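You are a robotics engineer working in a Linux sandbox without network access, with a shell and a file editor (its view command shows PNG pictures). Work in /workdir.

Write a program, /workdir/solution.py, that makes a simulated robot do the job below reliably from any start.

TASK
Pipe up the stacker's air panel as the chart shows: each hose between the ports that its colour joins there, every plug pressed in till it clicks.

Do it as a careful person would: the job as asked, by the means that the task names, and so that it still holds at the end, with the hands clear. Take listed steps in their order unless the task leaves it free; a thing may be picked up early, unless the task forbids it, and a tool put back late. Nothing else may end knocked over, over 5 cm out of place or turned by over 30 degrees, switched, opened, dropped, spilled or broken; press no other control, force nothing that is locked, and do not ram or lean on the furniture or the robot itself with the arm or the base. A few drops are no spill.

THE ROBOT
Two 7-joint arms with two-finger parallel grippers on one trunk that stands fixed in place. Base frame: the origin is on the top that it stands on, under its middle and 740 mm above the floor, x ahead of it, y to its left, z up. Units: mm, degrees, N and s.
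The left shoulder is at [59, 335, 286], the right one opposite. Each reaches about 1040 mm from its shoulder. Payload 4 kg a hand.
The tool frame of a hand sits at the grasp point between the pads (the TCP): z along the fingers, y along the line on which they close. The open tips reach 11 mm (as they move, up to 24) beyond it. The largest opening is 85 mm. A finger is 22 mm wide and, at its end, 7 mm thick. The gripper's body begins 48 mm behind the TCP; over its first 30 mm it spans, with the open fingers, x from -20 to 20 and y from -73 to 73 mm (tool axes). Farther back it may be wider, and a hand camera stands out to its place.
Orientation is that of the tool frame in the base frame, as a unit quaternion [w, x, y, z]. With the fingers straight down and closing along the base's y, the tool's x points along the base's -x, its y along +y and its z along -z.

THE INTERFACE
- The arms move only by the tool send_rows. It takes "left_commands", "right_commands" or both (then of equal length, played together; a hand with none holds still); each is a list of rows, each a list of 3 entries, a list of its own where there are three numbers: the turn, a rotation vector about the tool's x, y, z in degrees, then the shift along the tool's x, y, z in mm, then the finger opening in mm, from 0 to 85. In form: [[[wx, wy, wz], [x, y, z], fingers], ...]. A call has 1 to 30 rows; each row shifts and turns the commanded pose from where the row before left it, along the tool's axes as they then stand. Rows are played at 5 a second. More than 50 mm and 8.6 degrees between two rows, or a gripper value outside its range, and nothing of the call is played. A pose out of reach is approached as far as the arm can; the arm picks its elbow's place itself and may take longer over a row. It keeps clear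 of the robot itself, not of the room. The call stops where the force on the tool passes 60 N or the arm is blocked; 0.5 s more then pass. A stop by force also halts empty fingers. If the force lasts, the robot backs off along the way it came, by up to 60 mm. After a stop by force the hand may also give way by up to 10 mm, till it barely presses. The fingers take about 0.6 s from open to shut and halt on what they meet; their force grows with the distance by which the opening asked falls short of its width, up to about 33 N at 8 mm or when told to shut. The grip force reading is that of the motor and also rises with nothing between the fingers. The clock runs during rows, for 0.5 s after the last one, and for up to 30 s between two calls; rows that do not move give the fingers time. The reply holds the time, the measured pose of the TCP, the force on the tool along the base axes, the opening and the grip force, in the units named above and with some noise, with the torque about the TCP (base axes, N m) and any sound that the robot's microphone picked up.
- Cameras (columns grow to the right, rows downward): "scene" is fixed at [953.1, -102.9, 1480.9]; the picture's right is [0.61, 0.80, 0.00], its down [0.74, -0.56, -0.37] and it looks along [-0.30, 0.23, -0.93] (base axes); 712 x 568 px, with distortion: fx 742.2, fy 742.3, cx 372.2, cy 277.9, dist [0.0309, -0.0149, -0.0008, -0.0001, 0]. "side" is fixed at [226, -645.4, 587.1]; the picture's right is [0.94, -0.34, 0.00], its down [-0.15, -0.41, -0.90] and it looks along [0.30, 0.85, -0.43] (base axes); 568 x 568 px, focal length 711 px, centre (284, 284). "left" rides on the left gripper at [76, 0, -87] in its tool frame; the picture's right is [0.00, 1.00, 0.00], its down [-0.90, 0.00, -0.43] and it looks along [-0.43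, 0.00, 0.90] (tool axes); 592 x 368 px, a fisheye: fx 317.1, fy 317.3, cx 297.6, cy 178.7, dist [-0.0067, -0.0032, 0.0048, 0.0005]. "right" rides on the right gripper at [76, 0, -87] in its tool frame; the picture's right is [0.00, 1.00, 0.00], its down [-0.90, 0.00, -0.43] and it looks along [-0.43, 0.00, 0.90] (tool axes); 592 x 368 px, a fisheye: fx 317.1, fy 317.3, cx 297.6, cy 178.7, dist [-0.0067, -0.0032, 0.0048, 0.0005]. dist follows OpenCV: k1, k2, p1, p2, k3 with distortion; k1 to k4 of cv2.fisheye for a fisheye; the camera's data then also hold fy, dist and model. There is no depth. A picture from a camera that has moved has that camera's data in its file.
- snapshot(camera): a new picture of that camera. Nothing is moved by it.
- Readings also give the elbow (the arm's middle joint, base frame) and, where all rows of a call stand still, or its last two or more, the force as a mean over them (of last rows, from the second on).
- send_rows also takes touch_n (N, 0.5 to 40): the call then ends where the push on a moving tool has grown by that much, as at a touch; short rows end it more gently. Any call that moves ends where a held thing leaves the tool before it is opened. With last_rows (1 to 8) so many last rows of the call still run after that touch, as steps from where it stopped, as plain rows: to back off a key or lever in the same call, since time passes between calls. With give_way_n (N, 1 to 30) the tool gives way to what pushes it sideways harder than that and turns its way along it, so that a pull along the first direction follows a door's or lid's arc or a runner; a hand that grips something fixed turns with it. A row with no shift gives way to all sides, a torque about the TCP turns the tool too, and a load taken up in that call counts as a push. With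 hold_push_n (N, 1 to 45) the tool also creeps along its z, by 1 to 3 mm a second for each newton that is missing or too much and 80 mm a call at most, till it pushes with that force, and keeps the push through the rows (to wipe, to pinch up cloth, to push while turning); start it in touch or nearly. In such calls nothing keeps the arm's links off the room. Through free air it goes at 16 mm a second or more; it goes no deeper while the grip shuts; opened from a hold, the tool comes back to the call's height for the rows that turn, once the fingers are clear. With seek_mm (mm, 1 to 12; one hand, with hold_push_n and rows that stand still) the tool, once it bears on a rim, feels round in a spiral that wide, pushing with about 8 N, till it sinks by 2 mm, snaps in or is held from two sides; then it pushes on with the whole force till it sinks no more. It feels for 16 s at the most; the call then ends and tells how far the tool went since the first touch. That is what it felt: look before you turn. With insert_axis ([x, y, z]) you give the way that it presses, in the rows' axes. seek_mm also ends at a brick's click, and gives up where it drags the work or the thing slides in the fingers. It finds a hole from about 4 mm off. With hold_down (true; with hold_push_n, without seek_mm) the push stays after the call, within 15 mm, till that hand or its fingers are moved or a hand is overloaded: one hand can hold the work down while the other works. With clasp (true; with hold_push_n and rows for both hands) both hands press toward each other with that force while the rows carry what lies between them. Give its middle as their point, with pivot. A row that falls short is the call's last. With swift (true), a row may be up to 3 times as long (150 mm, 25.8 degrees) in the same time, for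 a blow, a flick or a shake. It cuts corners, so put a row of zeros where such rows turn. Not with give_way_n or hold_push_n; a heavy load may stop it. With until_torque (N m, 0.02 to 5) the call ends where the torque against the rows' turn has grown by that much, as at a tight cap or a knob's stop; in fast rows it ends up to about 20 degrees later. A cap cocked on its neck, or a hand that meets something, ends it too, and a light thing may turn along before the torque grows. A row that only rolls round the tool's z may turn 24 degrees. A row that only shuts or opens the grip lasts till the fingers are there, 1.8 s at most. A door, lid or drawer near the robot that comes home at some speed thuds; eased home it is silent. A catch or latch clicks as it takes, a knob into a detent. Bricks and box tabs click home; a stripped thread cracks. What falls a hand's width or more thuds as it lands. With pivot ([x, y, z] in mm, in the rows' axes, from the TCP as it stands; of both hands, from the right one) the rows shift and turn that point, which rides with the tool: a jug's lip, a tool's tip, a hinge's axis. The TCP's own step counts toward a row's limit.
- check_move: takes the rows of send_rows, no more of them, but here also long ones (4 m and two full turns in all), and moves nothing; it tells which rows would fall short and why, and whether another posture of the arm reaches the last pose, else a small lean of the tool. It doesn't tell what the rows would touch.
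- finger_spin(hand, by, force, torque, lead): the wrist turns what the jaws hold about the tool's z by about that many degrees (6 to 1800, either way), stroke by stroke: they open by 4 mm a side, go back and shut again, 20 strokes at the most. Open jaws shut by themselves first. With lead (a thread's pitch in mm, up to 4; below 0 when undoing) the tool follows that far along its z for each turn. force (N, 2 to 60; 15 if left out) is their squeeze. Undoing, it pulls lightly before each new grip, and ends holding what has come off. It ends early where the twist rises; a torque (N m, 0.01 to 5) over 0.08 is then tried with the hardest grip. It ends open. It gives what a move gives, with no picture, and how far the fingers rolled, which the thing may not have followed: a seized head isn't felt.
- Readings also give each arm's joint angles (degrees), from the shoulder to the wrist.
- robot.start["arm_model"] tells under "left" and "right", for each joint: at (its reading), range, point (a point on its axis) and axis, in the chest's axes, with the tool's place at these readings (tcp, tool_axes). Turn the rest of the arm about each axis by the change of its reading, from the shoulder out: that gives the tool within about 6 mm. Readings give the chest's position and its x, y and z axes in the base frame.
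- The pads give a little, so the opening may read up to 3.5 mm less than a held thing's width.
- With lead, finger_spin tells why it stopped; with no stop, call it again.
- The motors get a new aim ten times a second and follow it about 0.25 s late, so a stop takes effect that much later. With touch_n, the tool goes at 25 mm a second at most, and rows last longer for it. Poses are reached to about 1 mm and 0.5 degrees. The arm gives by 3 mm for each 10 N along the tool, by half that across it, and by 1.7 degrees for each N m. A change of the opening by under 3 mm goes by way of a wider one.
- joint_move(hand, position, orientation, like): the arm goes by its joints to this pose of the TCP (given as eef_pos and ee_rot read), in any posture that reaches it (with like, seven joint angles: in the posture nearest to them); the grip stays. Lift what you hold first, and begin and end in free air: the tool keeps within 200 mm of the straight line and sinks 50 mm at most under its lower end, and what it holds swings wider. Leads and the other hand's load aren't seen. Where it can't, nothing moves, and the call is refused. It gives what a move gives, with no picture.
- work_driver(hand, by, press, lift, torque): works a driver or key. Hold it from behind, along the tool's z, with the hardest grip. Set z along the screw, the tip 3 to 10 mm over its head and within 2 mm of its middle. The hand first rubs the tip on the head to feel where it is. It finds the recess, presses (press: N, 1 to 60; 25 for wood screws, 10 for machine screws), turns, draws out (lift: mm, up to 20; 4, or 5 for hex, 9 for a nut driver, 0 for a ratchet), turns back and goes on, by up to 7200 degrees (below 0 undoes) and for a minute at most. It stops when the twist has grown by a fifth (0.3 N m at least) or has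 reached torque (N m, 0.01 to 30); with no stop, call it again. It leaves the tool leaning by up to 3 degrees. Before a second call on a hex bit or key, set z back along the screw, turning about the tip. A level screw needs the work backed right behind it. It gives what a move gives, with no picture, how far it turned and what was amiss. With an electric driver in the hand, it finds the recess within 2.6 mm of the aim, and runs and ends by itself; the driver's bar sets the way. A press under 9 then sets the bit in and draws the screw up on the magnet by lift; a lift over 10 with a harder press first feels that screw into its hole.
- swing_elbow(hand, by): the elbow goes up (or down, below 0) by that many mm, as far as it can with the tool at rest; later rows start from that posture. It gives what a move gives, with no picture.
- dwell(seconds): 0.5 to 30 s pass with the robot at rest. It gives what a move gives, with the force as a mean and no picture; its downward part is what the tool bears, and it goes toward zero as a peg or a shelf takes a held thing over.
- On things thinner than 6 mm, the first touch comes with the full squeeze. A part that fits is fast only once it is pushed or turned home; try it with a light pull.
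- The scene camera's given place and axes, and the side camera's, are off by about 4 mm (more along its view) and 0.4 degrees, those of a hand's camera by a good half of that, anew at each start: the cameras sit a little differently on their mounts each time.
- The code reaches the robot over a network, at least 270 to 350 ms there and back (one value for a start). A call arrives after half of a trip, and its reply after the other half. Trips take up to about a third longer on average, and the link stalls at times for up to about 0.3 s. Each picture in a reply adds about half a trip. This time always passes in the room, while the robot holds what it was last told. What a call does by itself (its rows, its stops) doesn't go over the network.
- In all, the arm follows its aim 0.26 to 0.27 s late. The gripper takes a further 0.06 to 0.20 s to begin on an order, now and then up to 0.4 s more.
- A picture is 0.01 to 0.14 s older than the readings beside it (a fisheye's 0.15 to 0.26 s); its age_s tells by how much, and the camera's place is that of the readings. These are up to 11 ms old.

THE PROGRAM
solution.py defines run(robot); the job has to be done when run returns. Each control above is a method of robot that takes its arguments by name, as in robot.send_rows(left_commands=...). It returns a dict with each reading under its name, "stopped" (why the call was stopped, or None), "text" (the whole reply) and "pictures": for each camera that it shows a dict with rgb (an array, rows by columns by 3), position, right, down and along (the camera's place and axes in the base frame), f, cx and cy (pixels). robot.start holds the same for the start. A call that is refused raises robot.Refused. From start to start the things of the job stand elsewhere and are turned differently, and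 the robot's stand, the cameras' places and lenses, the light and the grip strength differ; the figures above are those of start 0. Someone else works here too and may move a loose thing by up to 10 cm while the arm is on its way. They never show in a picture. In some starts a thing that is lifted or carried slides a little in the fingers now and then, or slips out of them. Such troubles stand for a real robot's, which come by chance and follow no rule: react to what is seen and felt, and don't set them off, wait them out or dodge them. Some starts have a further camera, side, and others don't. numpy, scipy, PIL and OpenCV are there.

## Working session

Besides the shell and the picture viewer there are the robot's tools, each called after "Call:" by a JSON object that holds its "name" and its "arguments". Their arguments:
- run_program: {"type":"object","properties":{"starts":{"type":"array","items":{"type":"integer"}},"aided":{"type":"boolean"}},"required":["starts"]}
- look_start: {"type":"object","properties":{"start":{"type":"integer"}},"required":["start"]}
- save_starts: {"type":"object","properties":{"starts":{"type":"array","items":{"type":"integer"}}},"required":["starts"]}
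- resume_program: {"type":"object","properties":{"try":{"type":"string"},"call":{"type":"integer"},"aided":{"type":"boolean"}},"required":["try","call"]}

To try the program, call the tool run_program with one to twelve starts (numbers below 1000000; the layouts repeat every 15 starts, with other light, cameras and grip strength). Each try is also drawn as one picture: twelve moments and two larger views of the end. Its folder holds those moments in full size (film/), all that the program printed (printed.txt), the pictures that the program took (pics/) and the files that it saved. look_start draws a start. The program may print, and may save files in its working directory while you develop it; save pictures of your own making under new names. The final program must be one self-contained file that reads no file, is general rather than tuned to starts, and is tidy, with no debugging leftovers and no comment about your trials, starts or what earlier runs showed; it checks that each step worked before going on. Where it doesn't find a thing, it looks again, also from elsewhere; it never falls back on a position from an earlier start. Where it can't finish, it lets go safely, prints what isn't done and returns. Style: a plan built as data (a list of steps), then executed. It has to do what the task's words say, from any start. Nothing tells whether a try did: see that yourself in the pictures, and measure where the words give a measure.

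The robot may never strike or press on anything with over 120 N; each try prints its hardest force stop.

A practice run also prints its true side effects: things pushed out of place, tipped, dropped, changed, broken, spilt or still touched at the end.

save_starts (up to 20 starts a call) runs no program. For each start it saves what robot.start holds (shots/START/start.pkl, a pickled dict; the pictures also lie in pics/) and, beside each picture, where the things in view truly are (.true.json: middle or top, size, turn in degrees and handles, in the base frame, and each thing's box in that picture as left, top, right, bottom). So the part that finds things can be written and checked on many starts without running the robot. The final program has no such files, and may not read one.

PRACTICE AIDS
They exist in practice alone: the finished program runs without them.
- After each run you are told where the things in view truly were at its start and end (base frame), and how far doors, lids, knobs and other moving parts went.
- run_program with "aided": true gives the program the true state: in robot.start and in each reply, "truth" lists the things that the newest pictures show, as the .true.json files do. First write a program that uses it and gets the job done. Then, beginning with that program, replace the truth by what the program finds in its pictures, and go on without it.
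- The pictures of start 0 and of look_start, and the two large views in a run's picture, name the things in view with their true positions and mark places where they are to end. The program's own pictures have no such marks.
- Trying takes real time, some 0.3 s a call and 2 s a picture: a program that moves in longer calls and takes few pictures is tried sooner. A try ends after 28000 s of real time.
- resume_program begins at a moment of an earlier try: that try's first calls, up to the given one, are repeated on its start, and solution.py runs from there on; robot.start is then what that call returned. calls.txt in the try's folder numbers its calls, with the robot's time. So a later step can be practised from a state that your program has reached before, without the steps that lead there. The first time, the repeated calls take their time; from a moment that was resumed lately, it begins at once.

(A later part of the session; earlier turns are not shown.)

```bash
cd /workdir/dev; cat src/60_rig.py src/65_route.py
```

```text
# ---------------------------------------------------------------- driving the robot

class Rig:
    """The robot's controls and its latest readings."""

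    def __init__(self, robot):
        self.robot, self.now = robot, robot.start
        chest = Pose(np.array(self.now["chest position"]), np.array(self.now["chest axes"]).T)
        self.arms = {hand: Arm(self.now["arm_model"][hand], chest) for hand in HANDS}
        self.mounts = {hand: Mount([2.5, 2.5, 4.0, 0.3, 0.3, 0.3]) for hand in HANDS}
        self.mounts["scene"] = Mount([6.0] * 3 + [0.5] * 3)
        self.opening = {hand: 85.0 for hand in HANDS}
        self.home = {hand: self.pose(hand) for hand in HANDS}
        self.snaps = 0

    def call(self, control, **arguments):
        try:
            self.now = getattr(self.robot, control)(**arguments)
        except self.robot.Refused as refusal:
            raise Refusal(f"{control} was refused: {refusal}") from refusal
        heard = str(self.now.get("heard", ""))
        self.snaps += "snap" in heard or "click" in heard
        return self.now["stopped"]

    def pose(self, hand):
        w, x, y, z = self.now[hand + "_ee_rot"]
        return Pose(np.array(self.now[hand + "_eef_pos"]), Rotation.from_quat([x, y, z, w]).as_matrix())

    def joints(self, hand):
        return np.array(self.now[hand + "_joint angles"])

    def width(self, hand):
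        return self.now[hand + "_grip_width"]

    def force(self, hand):
        return np.array(self.now.get(hand + "_mean force", self.now[hand + "_contact_force"]))

    def look(self, camera):
        picture = self.robot.snapshot(camera=camera)["pictures"][camera]
        hand = (self.pose(camera), self.width(camera)) if camera in HANDS else ()
        return View(picture, self.mounts[camera], *hand)

    def move(self, hand, *goals, mm=25.0, degrees=6.0, opening=None, **options):
        """Takes the tool straight from goal to goal; returns why it was stopped, or None."""
        if opening is not None:
            self.opening[hand] = float(opening)
        way = steps_through([self.pose(hand), *goals], mm, degrees)
        steps = way[:-1].inverse() * way[1:]
        rows = [[w.tolist(), s.tolist(), self.opening[hand]] for w, s in zip(turn_of(steps.R), steps.p)]
        for first in range(0, len(rows), 30):
            stopped = self.call("send_rows", **{hand + "_commands": rows[first:first + 30]}, **options)
            if stopped:
                return stopped
        return None

    def stay(self, hand, rows=1, opening=None, **options):
        """Rows that leave the tool where it is, to work the fingers or to press."""
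        if opening is not None:
            self.opening[hand] = float(opening)
        still = [[[0, 0, 0], [0, 0, 0], self.opening[hand]]] * rows
        return self.call("send_rows", **{hand + "_commands": still}, **options)

    def swing(self, hand, q, goal=None, halvings=2):
        """Takes the arm by its joints to this posture, in parts or by rows if need be; tells whether it has it."""
        arm, start = self.arms[hand], self.joints(hand)
        goal = goal or arm.chain(q)[2]
        x, y, z, w = Rotation.from_matrix(goal.R).as_quat()
        try:
            stopped = self.call("joint_move", hand=hand, position=goal.p.tolist(), orientation=[w, x, y, z], like=q.tolist())
        except Refusal:
            span = np.abs(q - start).max()
            if halvings and span > 25:
                return self.swing(hand, arm.between(start, q), None, halvings - 1) and self.swing(hand, q, goal, halvings - 1)
            tools = arm.chain(line(start, q, int(span / 8) + 2))[2]
            stopped = self.move(hand, *(tools[i] for i in range(1, len(tools.p) - 1)), goal)
        if stopped:
            raise Setback(f"the {hand} arm was stopped on its way: {stopped}")
        return np.abs(self.joints(hand) - q).max() < 20


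# ---------------------------------------------------------------- getting about

BLOCKED = 1000.0  # costs are in seconds' worth; this one means that it can't be done
CLUTTER_HEIGHT = 80.0  # left free for whatever lies about outside the work area


class Pilot:
    """Moves one arm at a time through the room without hitting anything."""

    def __init__(self, rig, room):
        self.rig, self.room = rig, room

    def take_stock(self, hand=None, carried=None):
        """Makes obstacles of the robot, of the other arm if a hand is named, and of all hoses not carried."""
        capsules = [(0 * UP, 900 * UP, 28), (np.array([-60.0, 0, 60]), 60 * UP, 70)]
        for arm in self.rig.arms.values():
            capsules += [(arm.shoulder * [1, 1, 0], arm.shoulder - 60 * UP, 48),
                         (arm.shoulder - 40 * UP, arm.shoulder, 72)]
        if hand is not None:
            places, _, tool = self.rig.arms[other_hand(hand)].chain(self.rig.joints(other_hand(hand)))
            capsules += [(places[1], places[3], 72), (places[3], places[5], 68), (places[5], tool.backed(30).p, 95)]
        self.room.robot, self.cloud = capsules, self.room.cloud(carried)

    def link_gaps(self, hand, q):
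        """How near the arm's links come to hard things, the links' centres and the tool's pose."""
        arm = self.rig.arms[hand]
        links, tool = arm.links(q)
        hard = (np.minimum(self.room.far_gap(links), links[..., 2] - 70) - arm.LINK_RADII).min(-1)
        own = np.min([norm(tool.backed(back).p[..., None, :] - links[..., :2, :]).min(-1) for back in (0, 100, 200)], 0)
        if self.room.chart is not None:
            upper_arm = arm.shoulder + unit(links[..., :1, :] - arm.shoulder) * np.array([[50], [85], [120], [155]])
            hard = np.minimum(hard, 8 + 3 * (self.room.chart_gap(upper_arm).min(-1) - arm.UPPER_RADIUS))
        return np.minimum(hard, own - 150), links, tool

    def posture_cost(self, hand, q, hoses=True):
        """The cost of working in these postures."""
        arm = self.rig.arms[hand]
        hard, links, _ = self.link_gaps(hand, q)
        margin = arm.margin(q)
        cost = 5 * shortfall(margin, 28) + 6 * shortfall(hard, 50) + BLOCKED * ((hard < 8) | (margin < 3))
        return cost + (2 * self.cloud.cost(links, arm.LINK_RADII, 25) if hoses else 0)

    def trace(self, hand, q, poses):
        """Follows the straight way through the poses from each posture: where it ends, and its worst cost."""
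        way, cost = steps_through(poses, 35, 12), np.zeros(len(q))
        for goal in (way[i] for i in range(len(way.p))):
            q, reached = self.rig.arms[hand].follow(q, goal)
            cost = np.maximum(cost, self.posture_cost(hand, q) + BLOCKED * ~reached)
        return q, cost

    def _hazard(self, hand, q, load=None):
        """For postures on the way: the gap to hard things and a cost for coming near hoses."""
        hard, links, tool = self.link_gaps(hand, q)
        spheres = hand_spheres(max(self.rig.width(hand), 16))
        points = tool.points(spheres[:, :3])
        clutter = CLUTTER_HEIGHT * ramp(self.room.outside(tool.p), 20, 120)[..., None]
        gaps = np.min([self.room.bench_gap(points), self.room.far_gap(points), points[..., 2] - clutter], 0) - spheres[:, 3]
        soft = np.maximum(self.cloud.cost(points, spheres[:, 3], 35), self.cloud.cost(links, Arm.LINK_RADII, 35))
        return np.minimum(hard, gaps.min(-1)), soft + (0 if load is None else load(tool))

    def _rate(self, hand, routes, load):
        """The cost of routes that go by the joints from posture to posture."""
        legs = np.diff(routes, axis=1)
        seconds = np.abs(legs).max(-1) / 19
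        share = np.linspace(0, 1, int(np.clip(3 * seconds.max(), 8, 24)))[:, None]
        hard, soft = self._hazard(hand, routes[:, :-1, None] + share * legs[:, :, None], load)
        least = np.minimum(18, np.minimum(hard[:, 0, 0], hard[:, -1, -1]) - 3)
        cost = (1.3 + seconds * (1 + (8 * soft + 6 * shortfall(hard, 50)).mean(-1))).sum(-1) + 10 * soft.max((1, 2))
        return cost + BLOCKED * (hard.min((1, 2)) < least)

    def _detours(self, hand, start, end):
        """Sets of routes that go up and over, and then ever wider at random."""
        arm = self.rig.arms[hand]
        share, lift = grid([0, 0.25, 0.5, 0.75, 1], [50, 110, 180, 260])
        via = start + share[:, None] * (end - start)
        tools = arm.chain(via)[2]
        inward = unit((arm.shoulder - tools.p) * [1, 1, 0]) * ramp(norm(tools.p - arm.shoulder), 600, 900)[:, None]
        for part in (0.35, 0.7, 1.0):
            via = arm.follow(via, tools.shifted(part * lift[:, None] * (UP + 0.6 * inward)))[0]
        yield via[:, None]
        first, second = grid(np.arange(8), np.arange(12, 20))
        yield np.stack([via[first], via[second]], 1)
        for stops, spread in ((1, 15), (2, 15), (2, 30), (3, 35)):
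            shares = np.sort(RNG.beta(*[(2, 0.6, 0.8)[stops - 1]] * 2, (40, stops)), axis=1)[..., None]
            scatter = spread * RNG.standard_normal((40, stops, 7)) * [0.5, 0.3, 0.5, 0.6, 1, 1, 1]
            via = start + shares * (end - start) + scatter
            via[..., 1] -= np.sign(via[..., 1]) * RNG.uniform(5, 35, (40, 1))
            yield via

    def route(self, hand, start, end, load=None):
        """The cheapest way found between two postures: its cost and the postures to pass."""
        arm = self.rig.arms[hand]
        best = np.array([start, end])
        best_cost = self._rate(hand, best[None], load)[0]
        for effort, via in enumerate(self._detours(hand, start, end)):
            if best_cost < np.abs(end - start).max() / 19 + 5 + 3 * effort:
                break
            via = np.clip(via, np.maximum(arm.low + 6, [-999, -999, -999, 22, -999, -999, -999]), arm.high - 6)
            via[..., 5] = np.copysign(np.maximum(np.abs(via[..., 5]), 12), via[..., 5])
            routes = np.concatenate([np.tile(start, (len(via), 1, 1)), via, np.tile(end, (len(via), 1, 1))], 1)
            costs = self._rate(hand, routes, load)
            if costs.min() < best_cost:
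                best, best_cost = routes[costs.argmin()], costs.min()
        return best_cost, best

    def _legs(self, hand, start, end):
        """Splits a move by the joints into parts in which the tool strays little."""
        places = self.rig.arms[hand].chain(line(start, end, 15))[2].p
        strays = capsule_gap(places, places[0], places[-1] + 1e-3, 0).max()
        sinks = min(places[0, 2], places[-1, 2]) - places[:, 2].min()
        if strays < 150 and sinks < 35:
            return [end]
        middle = Arm.between(start, end)
        return self._legs(hand, start, middle) + self._legs(hand, middle, end)

    def travel_time(self, hand, q):
        return np.abs(q - self.rig.joints(hand)).max(-1) / 19

    def _choose(self, hand, postures, costs, load):
        """The index of the posture for which its own cost and that of the way there are least, and that way."""
        start = self.rig.joints(hand)
        floor = costs + self.travel_time(hand, postures)
        index = np.argsort(floor)[:min(24, np.sum(costs < BLOCKED))]
        if not len(index):
            raise Unreachable(f"the {hand} arm can't get there")
        direct = self._rate(hand, np.stack([np.tile(start, (len(index), 1)), postures[index]], 1), load)
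        best = (BLOCKED, None, None)
        for i in index[np.argsort(floor[index] + np.minimum(direct / 4, 12))][:5]:
            if best[0] > floor[i] + 8:
                cost, way = self.route(hand, start, postures[i], load)
                best = min(best, (cost + costs[i], i, way), key=lambda found: found[0])
        if best[0] >= BLOCKED:
            raise Unreachable(f"no free way for the {hand} arm")
        return best[1:]

    def travel(self, hand, postures, costs, goals=None, load=None):
        """Goes to the best of these postures, anew from where the arm is whenever it strays from the way."""
        for _ in range(4):
            i, way = self._choose(hand, postures, costs, load)
            *stops, end = (q for a, b in itertools.pairwise(way) for q in self._legs(hand, a, b))
            if all(self.rig.swing(hand, q) for q in stops) and self.rig.swing(hand, end, goals and goals[i]):
                return
        raise Setback(f"the {hand} arm doesn't keep to its way")

    def back_off(self, hand):
        """Draws the open fingers away from what is between them: straight back if there is room, else upward."""
        tool, q = self.rig.pose(hand), self.rig.joints(hand)
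        self.take_stock(hand)
        goals = [tool.backed(back).shifted(rise * UP) for back, rise in ((65, 0), (45, 25), (20, 50), (-15, 70))]
        traced = [self.trace(hand, q[None], [tool, goal]) for goal in goals]
        costs = [cost[0] + 20 * shortfall(self._hazard(hand, end)[0][0], 20) + 3 * i for i, (end, cost) in enumerate(traced)]
        self.rig.move(hand, goals[np.argmin(costs)], mm=12)

    def stand_at(self, hand, tools, costs=0.0):
        """Takes the empty hand to the handiest of these poses that is well clear of everything."""
        self.take_stock(hand)
        index, q = self.rig.arms[hand].postures(tools, 10)
        if not len(q):
            raise Unreachable(f"the {hand} arm can't get there")
        costs = np.broadcast_to(costs, len(tools.p))[index] + 3 * shortfall(self.rig.arms[hand].margin(q), 30)
        keep = np.argsort(costs + self.travel_time(hand, q))[:400]
        hard, soft = self._hazard(hand, q[keep])
        self.travel(hand, q[keep], costs[keep] + 30 * soft + 6 * shortfall(hard, 60) + BLOCKED * (hard < 22))

    def aim(self, hand, target, distances, elevations, azimuths=range(0, 360, 30), rate=None):
        """Points the hand's camera at the target, from the handiest of these sides."""
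        distance, elevation, azimuth, roll = grid(distances, elevations, azimuths, np.arange(0, 360, 45))
        out = heading(azimuth) * np.cos(np.radians(elevation))[:, None] + UP * np.sin(np.radians(elevation))[:, None]
        eyes = Pose(target + distance[:, None] * out, frame(-out, heading(azimuth + 90)) @ spin(UP, roll))
        tools = eyes * Pose(HAND_EYE, frame(HAND_GAZE, [0, 1, 0])).inverse()
        tools = tools[(tools.R[:, 2, 2] < -0.25) & (tools.p[:, 2] > 60)]
        self.stand_at(hand, tools, 0.0 if rate is None else rate(tools))

    def park(self, hand):
        """Takes the arm back to about where it began, or above that."""
        self.stand_at(hand, self.rig.home[hand].shifted(np.array([[0], [70], [140], [210]]) * UP), [1.5, 1, 0, 0])
```

```bash
cd /workdir/dev; cat src/70_plan.py src/80_job.py
```

```text
# ---------------------------------------------------------------- choosing how to hold and seat a plug

TILTS = np.array([35.0, 45.0, 55.0])  # of the fingers toward the nipple, from square to the plug
ROLLS = np.arange(0.0, 360.0, 15.0)   # the sides of a plug that the hand may come from
OPENING, WIDE_OPENING = 32.0, 48.0
HOVER = NIPPLE_LENGTH + 12.0          # over its seat, where a plug is looked at once more
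LIFT = 105.0                          # at which a hose held by one plug hangs free of the bench
STAGING_COST = 25.0
HAND_COSTS = np.array([0.0, 2.0])


def grip_pose(tilt, depth, side=1):
    """The tool in a plug's frame, the pads' corners this deep past its axis; side 1 has the camera at the nipple."""
    t = np.radians(np.asarray(tilt, float))[..., None]
    z, along = np.cos(t) * [-1, 0, 0] + np.sin(t) * UP, np.sin(t) * [1, 0, 0] + np.cos(t) * UP
    corner = np.array([-depth, 0, -2.0])
    return Pose(corner + np.where(t < 0, -11, 11) * along - 23.5 * z, frame(z, np.asarray(side)[..., None] * along))


USUAL_GRIP = grip_pose(45, 7.0)


def grip_depth(plug):
    return 7.0 if plug.lying else 9.5


def cheapest(costs, most):
    """The indices of the lowest costs that aren't blocked, lowest first."""
    order = np.argsort(costs, None)[:most]
    return zip(*np.unravel_index(order[costs.ravel()[order] < BLOCKED], costs.shape))


def strain(swing, twist):
    """The cost of swinging an arch round its seated plug, and of turning the other plug beyond that."""
    return 3 * (swing / 100) ** 4 + 3 * (twist / 90) ** 2 + 3 * (twist / 110) ** 6


@dataclass
class Handling:
    """One way to take a plug and bring it somewhere."""
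    hand: str
    plug: Plug
    start: Pose           # the plug's frame as it is taken
    grip: Pose            # the tool in that frame
    way: list             # the frames that it then passes in straight lines
    cost: float
    port: str = None
    seat: Pose = None     # the plug's frame in that port
    side: int = 1         # toward which side of that frame's y the hose bends
    rest: Pose = None     # the plug's frame as it will lie, if it goes to the bench instead
    stands: tuple = None  # postures to come in from, with their costs and tool poses


class Planner:
    """Weighs the ways to hold plugs, by hand, tilt and roll, against what is in the way."""

    def __init__(self, rig, room, pilot):
        self.rig, self.room, self.pilot = rig, room, pilot

    def hard_cost(self, tools, opening=OPENING):
        """The cost of the hand's nearness to bench, panel, chart and robot."""
        spheres = hand_spheres(opening)
        points = tools.points(spheres[:, :3])
        bench = self.room.bench_gap(points) - spheres[:, 3]
        pads, rest = bench[..., :PADS].min(-1), bench[..., PADS:].min(-1)
        far = (self.room.far_gap(points) - spheres[:, 3]).min(-1)
        cost = 2 * shortfall(pads, 3) + 10 * shortfall(rest, 14) + 14 * shortfall(far, 45)
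        return cost + BLOCKED * ((pads < -1.5) | (rest < 1) | (far < 8))

    def soft_cost(self, tools, cloud, lifts=(0, 45, 90, 145, 205), opening=OPENING):
        """The cost of the hand's nearness to hoses at these poses, above them and as it backs off."""
        spheres = np.vstack([hand_spheres(opening), [(0, 0, -270, 46), (0, 0, -310, 62)]])
        ways = [tools.shifted(lift * UP) for lift in lifts] + [tools.backed(back) for back in (35, 70)]
        return np.max([cloud.cost(way.points(spheres[:, :3]), spheres[:, 3], 16) for way in ways], 0)

    def reach_costs(self, tools):
        """The cost of the best posture of each arm for each pose."""
        costs = np.full((len(HANDS), len(tools.p)), BLOCKED)
        for cost, hand in zip(costs, HANDS):
            index, q = self.rig.arms[hand].postures(tools)
            np.minimum.at(cost, index, self.pilot.posture_cost(hand, q, hoses=False))
        return costs + HAND_COSTS[:, None]

    def rate(self, tools, own, clouds):
        """Costs by (what is in the way, hand, pose): first what is always there, then each cloud."""
        costs = np.zeros((1 + len(clouds), len(HANDS), len(tools.p)))
        costs[0] = self.hard_cost(tools)
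        free = np.flatnonzero(costs[0, 0] < BLOCKED)
        costs[0][:, free] += self.reach_costs(tools[free])
        free = np.flatnonzero(costs[0].min(0) < BLOCKED)
        if len(free):
            costs[0][:, free] += self.soft_cost(tools[free], own, [0])
            for cost, cloud in zip(costs[1:], clouds):
                cost[:, free] = self.soft_cost(tools[free], cloud)
        return costs

    def holds(self, plug, hose, clouds):
        """The costs of holding this plug of this hose, by (what is in the way, hand, tilt, roll)."""
        tilt, roll = grid(TILTS, ROLLS)
        tools = plug.frames(roll) * grip_pose(tilt, grip_depth(plug))
        costs = self.rate(tools, Cloud(hose.beads(plug)), clouds)
        costs[0] += 0.6 * (tilt != 45) + (4 * (wrap(roll) / 15) ** 2 if plug.middle[2] < 20 and plug.lying else 0)
        return costs.reshape(costs.shape[:2] + (len(TILTS), len(ROLLS)))

    def hanging(self, seated, azimuth):
        """The hose as it stands when one plug is seated and the arch points this way."""
        place = seated.middle * [1, 1, 0] + ARCH_SPAN * heading(azimuth)
        place = place + (self.room.ground(place) + SLEEVE_HALF + NIPPLE_LENGTH) * UP
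        return Hose(seated.colour, [seated, Plug(seated.colour, place, -UP, GUESSED)])

    def landing(self, seated, work):
        """Where the other plug is to be expected once this handling has seated the first."""
        return self.hanging(seated, bearing(work.side * work.seat.R[:, 1])).plugs[1]

    def load_cost(self, work):
        """A cost for tool poses by what the hose that hangs from the fingers would come near."""
        room, plug_frame = self.room, work.grip.inverse()
        shape = np.array([(0, 0, 25), (0, 0, -60), (0, 3, -120), (0, 10, -175), (0, 35, -195), (0, 55, -160),
                          (0, 60, -100), (0, 60, -40), (0, 60, 20)]) * [1, work.side, 1]
        droop = np.array([0, 5, 15, 25, 35, 45, 55, 60, 65])[:, None] * UP

        def cost(tools):
            frames = tools * plug_frame
            points = frames.points(shape) - droop
            gaps = np.minimum(room.bench_gap(points) + 25, room.far_gap(points) - 10).min(-1)
            upset = ramp(frames.R[..., 2, 0], -0.1, -0.7) + ramp(frames.R[..., 2, 2], 0.3, 0.9)
            return (shortfall(gaps.clip(-20), 50) + self.pilot.cloud.cost(points, 12, 35) + 0.7 * upset
                    + 0.6 * ramp(room.edge_gap(points).mean(-1), 90, 0) + 0.15 * ramp(frames.p[..., 2], 150, 500))

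        return cost

    def port_costs(self, colour, port, partner, clouds):
        """The costs of seating a first plug here, of taking the other one by where it lands, and of a second plug."""
        seated = self.room.seated(colour, port)
        first = self.holds(seated, Hose(colour, [seated]), clouds)
        second = self.holds(seated, Hose(colour, [seated, self.room.seated(colour, partner)]), clouds)
        landings = []
        for azimuth in ROLLS[::2]:
            hose = self.hanging(seated, azimuth)
            plug = hose.plugs[1]
            costs = self.holds(plug, hose, clouds)
            around = plug.middle + 12 * heading(np.arange(0, 360, 45))
            drop = np.concatenate([hose.curve()[8::2], plug.middle + np.arange(0, 260, 20)[:, None] * UP])
            costs[0] += 4 * ramp(np.ptp(self.room.ground(around)), 6, 20)
            costs[0] += 12 * shortfall(self.room.far_gap(drop).min(), 45) + 6 * shortfall(self.room.bench_gap(plug.middle), 18)
            costs[1:] += np.reshape([2 * cloud.cost(drop, 8, 30) for cloud in clouds], (-1, 1, 1, 1))
            landings.append(costs)
        return first, np.stack(landings, 1), second

    def seating_costs(self, ports, tables, present):
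        """The cost of the whole hose by (first port, side of the other plug, hand, tilt, roll) of the first seating."""
        result = []
        for one, other in (ports, ports[::-1]):
            first, landing, second = (np.tensordot([1, *present], table, 1) for table in
                                      (tables[one][0], tables[one][1], tables[other][2]))
            swing = wrap(bearing(self.room.port(other) - self.room.port(one)) - ROLLS[::2])[:, None, None]
            carry = strain(swing, wrap(ROLLS - ROLLS[:, None] - swing))
            finish = (landing[..., None] + second[:, :, None] + carry[:, None, None]).min((1, 2, 3, 4)).clip(0, 200)
            finish = np.interp(ROLLS, ROLLS[::2], finish, period=360)
            finish = 0.6 * finish + 0.2 * (np.roll(finish, 1) + np.roll(finish, -1))
            result.append([first + np.roll(finish, side * len(ROLLS) // 4) for side in (1, -1)])
        return np.array(result)

    def pick_costs(self, hose):
        """The cost of picking a loose hose up, by (side of the other plug, hand, tilt), with the plug and roll."""
        costs = np.full((2, len(HANDS), len(TILTS)), BLOCKED)
        choices = np.empty(costs.shape, object)
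        for plug in hose.plugs:
            holds = self.holds(plug, hose, [self.room.cloud(hose.colour)]).sum(0) + 20 * ramp(plug.match, 0.65, 0.4)
            for hand, tilt in np.ndindex(holds.shape[:2]):
                roll = ROLLS[holds[hand, tilt].argmin()]
                side = int(hose.other(plug) is not None and plug.frames(roll).local(hose.other(plug).middle)[1] < 0)
                if holds[hand, tilt].min() < costs[side, hand, tilt]:
                    costs[side, hand, tilt], choices[side, hand, tilt] = holds[hand, tilt].min(), (plug, roll)
        return costs, choices

    def order(self):
        """The order of the hoses in which those already fitted are least in the way."""
        joins = {colour: hose.ports for colour, hose in self.room.hoses.items()}
        self.pilot.take_stock()
        arches = {c: Cloud(Hose(c, [self.room.seated(c, port) for port in ports]).beads()) for c, ports in joins.items()}
        costs = {}
        for colour, ports in joins.items():
            others = [c for c in joins if c != colour]
            tables = {one: self.port_costs(colour, one, other, [arches[c] for c in others])
                      for one, other in (ports, ports[::-1])}
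            picks = np.minimum(self.pick_costs(self.room.hoses[colour])[0], STAGING_COST)[..., None]
            for present in itertools.product((0, 1), repeat=len(others)):
                before = frozenset(itertools.compress(others, present))
                costs[colour, before] = (self.seating_costs(ports, tables, present) + picks).min()
        return min(itertools.permutations(joins),
                   key=lambda order: sum(costs[c, frozenset(order[:i])] for i, c in enumerate(order)))

    def complete(self, option):
        """Adds to a handling the postures from which the arm can do all of it, and the least cost of these."""
        hand, pilot, arm = option.hand, self.pilot, self.rig.arms[option.hand]
        tool = option.start * option.grip
        q = arm.postures(Pose.joined([tool]))[1]
        if not len(q):
            option.cost = BLOCKED
            return option
        end, costs = pilot.trace(hand, q, [tool] + [pose * option.grip for pose in option.way])
        if option.seat is not None and len(option.way) == 1:
            over, over_costs, _ = self.over_port(hand, option.seat * option.grip)
            costs += (np.abs(end[:, None] - over).max(-1) / 40 + over_costs).min(-1, initial=BLOCKED)
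        stands = [tool.backed(70), tool.backed(45)]
        if option.plug.lying:
            stands[1:] = [tool.backed(25).shifted(55 * UP), tool.backed(-15).shifted(75 * UP)]
        traced = [pilot.trace(hand, q, [tool, stand]) for stand in stands]
        option.stands = (np.concatenate([q for q, _ in traced]),
                         np.concatenate([np.maximum(costs, cost) + i for i, (_, cost) in enumerate(traced)]),
                         Pose.joined([stand for stand in stands for _ in q]))
        option.cost += (option.stands[1] + 0.2 * pilot.travel_time(hand, option.stands[0])).min()
        return option

    def over_port(self, hand, tool):
        """The postures from which the tool can come straight down to this pose, their costs and tool poses."""
        q = self.rig.arms[hand].postures(Pose.joined([tool]))[1]
        if not len(q):
            return q, np.zeros(0), tool
        tools, postures, costs = [tool], [q], [np.zeros(len(q))]
        for lift in (140, 220, 300):
            tools.append(tool.shifted(lift * UP))
            q, cost = self.pilot.trace(hand, q, tools[-2:])
            postures.append(q)
            costs.append(np.maximum(cost, costs[-1]))
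        return np.concatenate(postures[1:]), np.concatenate(costs[1:]), Pose.joined([t for t in tools[1:] for _ in q])

    def best(self, options, most):
        """The cheapest of the first few handlings once their postures are worked out, or None."""
        best = None
        for tried, option in enumerate(options):
            if option.cost >= BLOCKED or best is not None and (tried >= most or option.cost > best.cost - 1):
                break
            if self.complete(option).cost < (BLOCKED if best is None else best.cost):
                best = option
        return best

    def first_plug(self, hose):
        """How to seat one plug of a hose that lies loose, or None if it is better laid out anew."""
        ports = hose.ports
        self.pilot.take_stock(carried=hose.colour)
        tables = {one: self.port_costs(hose.colour, one, other, [self.pilot.cloud]) for one, other in (ports, ports[::-1])}
        picks, choices = self.pick_costs(hose)
        costs = self.seating_costs(ports, tables, [1]) + picks[..., None] + BLOCKED * (picks[..., None] > STAGING_COST)

        def options():
            for port, side, hand, tilt, roll in cheapest(costs, 40):
                plug, pick_roll = choices[side, hand, tilt]
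                start, seat = plug.frames(pick_roll), self.room.seated(hose.colour, ports[port]).frames(ROLLS[roll])
                yield Handling(HANDS[hand], plug, start, grip_pose(TILTS[tilt], grip_depth(plug)), [start.shifted(LIFT * UP)],
                               costs[port, side, hand, tilt, roll], ports[port], seat, 1 - 2 * side)

        return self.best(options(), 6)

    def second_plug(self, hose):
        """How to seat the plug that hangs from the arch, or None."""
        port = next(port for port in hose.ports if port != hose.seated[0].port)
        self.pilot.take_stock(carried=hose.colour)
        anchor, plug, seated = hose.seated[0], hose.loose[0], self.room.seated(hose.colour, port)
        takes = self.holds(plug, hose, [self.pilot.cloud]).sum(0)
        seats = self.holds(seated, Hose(hose.colour, [anchor, seated]), [self.pilot.cloud]).sum(0)
        starts, ends = plug.frames(ROLLS), seated.frames(ROLLS)
        swing = wrap(bearing(seated.middle - anchor.middle) - bearing(plug.middle - anchor.middle))
< truncated lines 265-283 >
...e] * tip) @ start.R
        best = (None, np.inf)
        for height, bulge in zip(*grid([115, 160, 205, 245, 280], [0, -25, 45, 90])):
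            radius = norm(out[0]) + share * (norm(out[1]) - norm(out[0])) + bulge * np.sin(np.pi * share)
            level = np.maximum(height * np.array([0.85, 1, 1, 1, 1, 1, 0.85]), max(start.p[2], seat.p[2]) + 40)
            places = anchor.middle * [1, 1, 0] + radius[:, None] * heading(angle) + level[:, None] * UP
            way = [Pose(p, r) for p, r in zip(places, R)] + [seat.shifted(HOVER * UP)]
            frames = steps_through([start, *way], 22, 15)[1:]
            tools, spheres = frames * grip, hand_spheres(16)
            touch = (self.pilot.cloud.cost(frames.points([[0, 0, s] for s in (20, 0, -25, -60)]), 7, 25) * 2
                     + self.pilot.cloud.cost(tools.points(spheres[:, :3]), spheres[:, 3], 16)
                     + Cloud(Hose(anchor.colour, [anchor]).beads()).cost(tools.points(spheres[:, :3]), spheres[:, 3], 16))
            taut = np.hypot(radius, 1.25 * (level - anchor.middle[2])).max()
            cost = touch.max() + self.hard_cost(tools[2:], 16).max() + 15 * ramp(taut, 240, 320) ** 2 + height / 200
            best = min(best, (way, cost + BLOCKED * (taut > 320) + abs(bulge) / 200), key=lambda found: found[1])
        return best

    def places(self, hose, plug):
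        """Frames in which this plug could lie on the bench to be picked up well, its hose's shape, and their costs."""
        shape = plug.frames(0).local(np.concatenate([hose.curve()[::3]] + [p.at(np.array([22, -12])) for p in hose.plugs]))
        if not plug.lying:
            shape = shape * [0, 1, 1]
        x, y, yaw = grid(np.arange(-390, 391, 30), np.arange(-390, 391, 30), ROLLS)
        frames = Pose(plug.middle * [1, 1, 0] + np.stack([x, y, SLEEVE_RADIUS + 0 * x], -1), frame(heading(yaw), UP))
        points = frames.points(shape) * [1, 1, 0] + SLEEVE_RADIUS * UP
        outside = self.room.outside(points).max(-1)
        frames, points, outside = (v[outside < 40] for v in (frames, points, outside))
        body = frames.points([[0, 0, 24], [0, 0, 0], [0, 0, -35]])
        ground = self.room.ground(frames.points([(0, y, z) for y in (-28, 28) for z in (-35, 0, 35)]))
        costs = (4 * ramp(outside, 0, 40) + 10 * shortfall(self.room.bench_gap(points + 22 * UP).min(-1), 24)
                 + 20 * shortfall(self.room.far_gap(points).min(-1), 50) + self.pilot.cloud.cost(points, 4, 20).clip(0, 4)
                 + 8 * self.pilot.cloud.cost(body, 10, 25) + 12 * shortfall(self.room.edge_gap(points).min(-1) - 15, 45)
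                 + BLOCKED * (self.room.edge_gap(points).min(-1) < 25) + BLOCKED * (ground.max(-1) > 0))
        costs += norm(frames.p - plug.middle) / 80 + angle_between(frames.R[..., 2], plug.axis) / 60
        costs += 2 * np.min([self.stretch_cost(hand, frames * USUAL_GRIP) + HAND_COSTS[i] for i, hand in enumerate(HANDS)], 0)
        return frames[costs < BLOCKED], shape, costs[costs < BLOCKED]

    def stretch_cost(self, hand, tools):
        """A quick estimate of how far an arm must stretch to reach these poses and lift from them."""
        arm = self.rig.arms[hand]
        spare = arm.upper + arm.fore - np.max([norm(tools.backed(arm.hand).p + z * UP - arm.shoulder) for z in (0, LIFT)], 0)
        return 5 * shortfall(spare, 60) + BLOCKED * (spare < 12)

    def staging(self, hose):
        """How to lay a hose out anew so that it can be picked up at a useful tilt, or None."""
        self.pilot.take_stock(carried=hose.colour)
        cloud, options = self.pilot.cloud, []
        for plug in hose.plugs:
            on_bench = plug.lying and plug.middle[2] < 20
            tilt, side, roll = grid([-60, -45, -30, -15, 15, 40], [1, -1], [-12, 0, 12] if on_bench else ROLLS)
            grips = grip_pose(tilt, grip_depth(plug), side)
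            takes = self.rate(plug.frames(roll) * grips, Cloud(hose.beads(plug)), [cloud]).sum(0)
            takes += np.abs(wrap(roll)) / 4 * plug.lying + 0.5 * (side < 0) + 20 * ramp(plug.match, 0.65, 0.4)
            frames, shape, costs = self.places(hose, plug)
            if not len(costs):
                continue
            place, dip = grid(np.arange(len(costs)), [0, 15, 30])
            dipped = frames[place] * Pose(dip[:, None] * [0.27, 0, 0], spin(np.array([0, -1.0, 0]), dip))
            for hand, i in cheapest(takes, 5):
                start, ends = plug.frames(roll[i]), dipped * Pose(0 * UP, spin(UP, -roll[i] * on_bench))
                total = takes[hand, i] + costs[place] + dip / 15 + self.stretch_cost(HANDS[hand], ends * grips[i])
                keep = np.argsort(total)[:200]
                ends, rests = ends[keep], frames[place[keep]]
                total = (total[keep] + self.rate(ends * grips[i], Cloud(), [cloud]).sum(0)[hand]
                         + 2 * self.rate(rests * USUAL_GRIP, Cloud(), [cloud]).sum(0).min(0))
                for j, in cheapest(total, 3):
                    lift = (LIFT + self.room.ground(line(start.p, ends.p[j], 12)).max()) * UP
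                    way = [start.shifted(lift), ends[j].shifted(lift), ends[j]]
                    swept = steps_through(way[:2], 30, 12).points(shape) - 35 * UP
                    touch = 2 * cloud.cost(swept, 8, 25).max() + 10 * shortfall(self.room.far_gap(swept).min(), 35)
                    options.append(Handling(HANDS[hand], plug, start, grips[i], way, total[j] + touch, rest=rests[j]))
        return self.best(sorted(options, key=lambda option: option.cost), 6)


# ---------------------------------------------------------------- the job

class Job:
    """Fits the hoses with the hand that the scout uses."""

    def __init__(self, robot):
        self.rig, self.room = Rig(robot), Room()
        self.pilot = Pilot(self.rig, self.room)
        self.planner = Planner(self.rig, self.room, self.pilot)
        self.scout = Scout(self.rig, self.room, self.pilot)
        self.work = None  # the handling under way, with the plug and the grip as they were found to be

    @property
    def hand(self):
        return self.scout.hand

    @property
    def holding(self):
        return self.work is not None and self.rig.opening[self.hand] == 0 and 13.5 < self.rig.width(self.hand) < 17.5

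    def take(self, option):
        """Closes the fingers on a plug, after a last look at it from close by."""
        rig, hand, hose = self.rig, option.hand, self.room.hoses[option.plug.colour]
        self.scout.use(hand)
        if abs(rig.width(hand) - OPENING) > 3:
            rig.stay(hand, opening=OPENING)
        self.pilot.take_stock(hand)
        self.pilot.travel(hand, *option.stands)
        plug = min(self.scout.refresh(hose), key=lambda p: norm(p.middle - option.plug.middle), default=None)
        if plug is None or norm(plug.middle - option.plug.middle) > 14 or angle_between(plug.axis, option.plug.axis) > 16:
            raise Setback(f"the {hose.colour} plug isn't where it was")
        place = Pose(plug.middle, frame(plug.axis, option.start.R[:, 0]))
        tool = place * option.grip
        self.work = replace(option, plug=plug, start=place)
        stopped = rig.move(hand, tool.shifted(22 * unit(rig.pose(hand).p - tool.p)), mm=8, touch_n=12)
        if not stopped:
            rig.move(hand, tool, mm=5, touch_n=6)
        if norm(rig.pose(hand).p - tool.p) > 3.5:
            raise Setback(f"the fingers met something on their way to the {hose.colour} plug")
        rig.stay(hand, opening=0)
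        if not self.holding:
            raise Setback(f"the fingers closed to {rig.width(hand):.0f} mm, not on the {hose.colour} plug")
        inside, flat = rig.pose(hand).inverse() * place, np.array([1, 0, 1])
        self.work.grip = Pose(inside.p * flat, frame(inside.R[:, 2] * flat, inside.R[:, 0] * flat)).inverse()
        self.scout.look()

    def carry(self, *frames, **options):
        """Takes the held plug straight through these frames."""
        stopped = self.rig.move(self.hand, *(pose * self.work.grip for pose in frames), **options)
        if stopped or not self.holding:
            raise Setback(f"carrying the {self.work.plug.colour} plug failed: {stopped or 'it left the fingers'}")

    def fly(self, goal):
        """Takes the held plug, with the whole hose hanging from it, to just over this frame."""
        self.pilot.take_stock(self.hand, self.work.plug.colour)
        self.pilot.travel(self.hand, *self.planner.over_port(self.hand, goal * self.work.grip), self.planner.load_cost(self.work))
        self.carry(goal.shifted(HOVER * UP), mm=15)

    def press_in(self):
        """From just over its port, presses the held plug in till it clicks, and lets go of it."""
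        rig, hand, work, hose = self.rig, self.hand, self.work, self.room.hoses[self.work.plug.colour]
        self.scout.look()
        tool, snaps = work.seat * work.grip, rig.snaps
        rig.move(hand, tool.shifted((NIPPLE_LENGTH + 4) * UP), mm=4, touch_n=8)
        rig.move(hand, tool.shifted(3 * UP), mm=2, touch_n=5)
        on_rim = rig.pose(hand).p[2] - tool.p[2] > NIPPLE_LENGTH - 2.5
        for feel in (on_rim, not on_rim, on_rim):
            if rig.snaps > snaps or not self.holding:
                break
            if feel:
                rig.stay(hand, 3, hold_push_n=22, seek_mm=5, insert_axis=(tool.R.T @ -UP).tolist())
            else:
                rig.move(hand, rig.pose(hand).shifted((tool.p[2] - 9 - rig.pose(hand).p[2]) * UP), mm=1.5, touch_n=20)
        if rig.snaps == snaps:
            raise Setback(f"the {hose.colour} plug didn't click into {work.port}")
        seated = self.room.seated(hose.colour, work.port)
        hose.plugs = [seated] + (hose.seated or [self.planner.landing(seated, work)])
        self.let_go(OPENING)
        if self.scout.gaping(self.scout.look(), seated):
            hose.plugs.remove(seated)
            raise Setback(f"the {hose.colour} plug isn't in {work.port}")

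    def set_down(self, end):
        """Lowers the held plug to this frame, or till it rests on something, and lets go of it."""
        self.rig.move(self.hand, end * self.work.grip, mm=4, touch_n=5)
        self.let_go(WIDE_OPENING)

    def let_go(self, opening):
        self.work = None
        self.rig.stay(self.hand, opening=opening)
        self.pilot.back_off(self.hand)

    def stage(self, hose):
        """Lays a hose out anew, within better reach."""
        option = self.planner.staging(hose)
        if option is None:
            raise Setback(f"the {hose.colour} hose is out of reach")
        self.take(option)
        *way, end = option.way
        self.carry(*way, end.shifted(14 * UP), mm=15)
        moved = option.rest * self.work.plug.frames(0).inverse()
        hose.plugs = [Plug(hose.colour, moved.points(plug.middle), moved.R @ plug.axis, GUESSED) for plug in hose.plugs]
        hose.sway = hose.sway @ moved.R.T
        self.set_down(end)

    def seat_first(self, hose):
        for _ in range(3):
            self.scout.locate(hose)
            option = self.planner.first_plug(hose)
            if option is not None:
                break
            self.stage(hose)
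        else:
            raise Setback(f"the {hose.colour} hose can't be picked up as it lies")
        self.take(option)
        self.carry(*option.way, mm=15)
        hose.sway = 0 * hose.sway
        self.fly(option.seat)
        self.press_in()

    def seat_second(self, hose):
        self.scout.locate(hose)
        option = self.planner.second_plug(hose)
        if option is None:
            raise Setback(f"the second {hose.colour} plug can't be reached")
        self.take(option)
        self.carry(*option.way, mm=10, touch_n=7)
        self.press_in()
        fit_sway([self.scout.look(), self.scout.scene()], hose)

    def fit(self, colour):
        hose = self.room.hoses[colour]
        if not hose.seated:
            self.seat_first(hose)
        if len(hose.seated) < 2:
            self.seat_second(hose)

    def put_back(self):
        """Takes the held plug back to where it was picked up."""
        work, here = self.work, self.rig.pose(self.hand) * self.work.grip.inverse()
        if work.port and norm((here.p - work.seat.p)[:2]) < 15 and here.p[2] < work.seat.p[2] + HOVER:
            self.carry(here.shifted((work.seat.p[2] + HOVER - here.p[2]) * UP), mm=4)
        passed = work.way[:np.argmin([norm(pose.p - here.p) for pose in [work.start, *work.way]])]
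        if work.port and len(work.way) == 1 and norm((here.p - work.start.p)[:2]) > 15:
            self.carry(here.shifted(max(0, 200 - here.p[2]) * UP), mm=15)
            self.fly(work.start)
        elif passed:
            self.carry(*passed[::-1], work.start.shifted(HOVER * UP), mm=12)
        self.set_down(work.start)

    def recover(self):
        """Frees the hand after a setback."""
        if self.holding:
            with contextlib.suppress(Setback):
                self.put_back()
        if self.holding and not self.room.hoses[self.work.plug.colour].seated:
            tool = self.rig.pose(self.hand)
            self.rig.move(self.hand, tool.shifted(-tool.p[2] * UP), mm=5, touch_n=4)
        if self.work is not None:
            self.let_go(OPENING)

    def clear_hands(self):
        self.pilot.park(self.hand)


@dataclass
class Step:
    what: str
    action: object
    arguments: tuple = ()
    tries: int = 3


def execute(job, plan):
    """Does the steps in turn, each again after a setback; returns those that stay undone."""
    undone = []
    for step in plan:
        for _ in range(step.tries):
            try:
                step.action(*step.arguments)
                break
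            except Setback as setback:
                print(f"{step.what}: {setback}")
                with contextlib.suppress(Setback):
                    job.recover()
        else:
            undone.append(step.what)
    return undone


def run(robot):
    job = Job(robot)
    scout, hoses = job.scout, job.room.hoses
    for step in [Step("find the panel", scout.find_panel), Step("read the chart", scout.read_chart),
                 Step("survey the ports", scout.survey_ports), Step("find the hoses", scout.find_hoses)]:
        if execute(job, [step]):
            print(f"Not done: no hose is fitted, as the robot couldn't {step.what}.")
            return
    todo = job.planner.order()
    for _ in range(2):
        execute(job, [Step(f"fit the {colour} hose", job.fit, (colour,), tries=5) for colour in todo]
                + [Step("check the ports", scout.check_ports)])
        todo = [colour for colour in todo if len(hoses[colour].seated) < 2] + [
            colour for colour in COLOURS if colour not in todo and len(hoses[colour].seated) < 2]
        if not todo:
            break
    undone = [f"fit the {colour} hose" for colour in todo] + execute(job, [Step("clear the hands", job.clear_hands)])
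    print("Not done: " + "; ".join(undone) if undone else "All hoses are in.")
```

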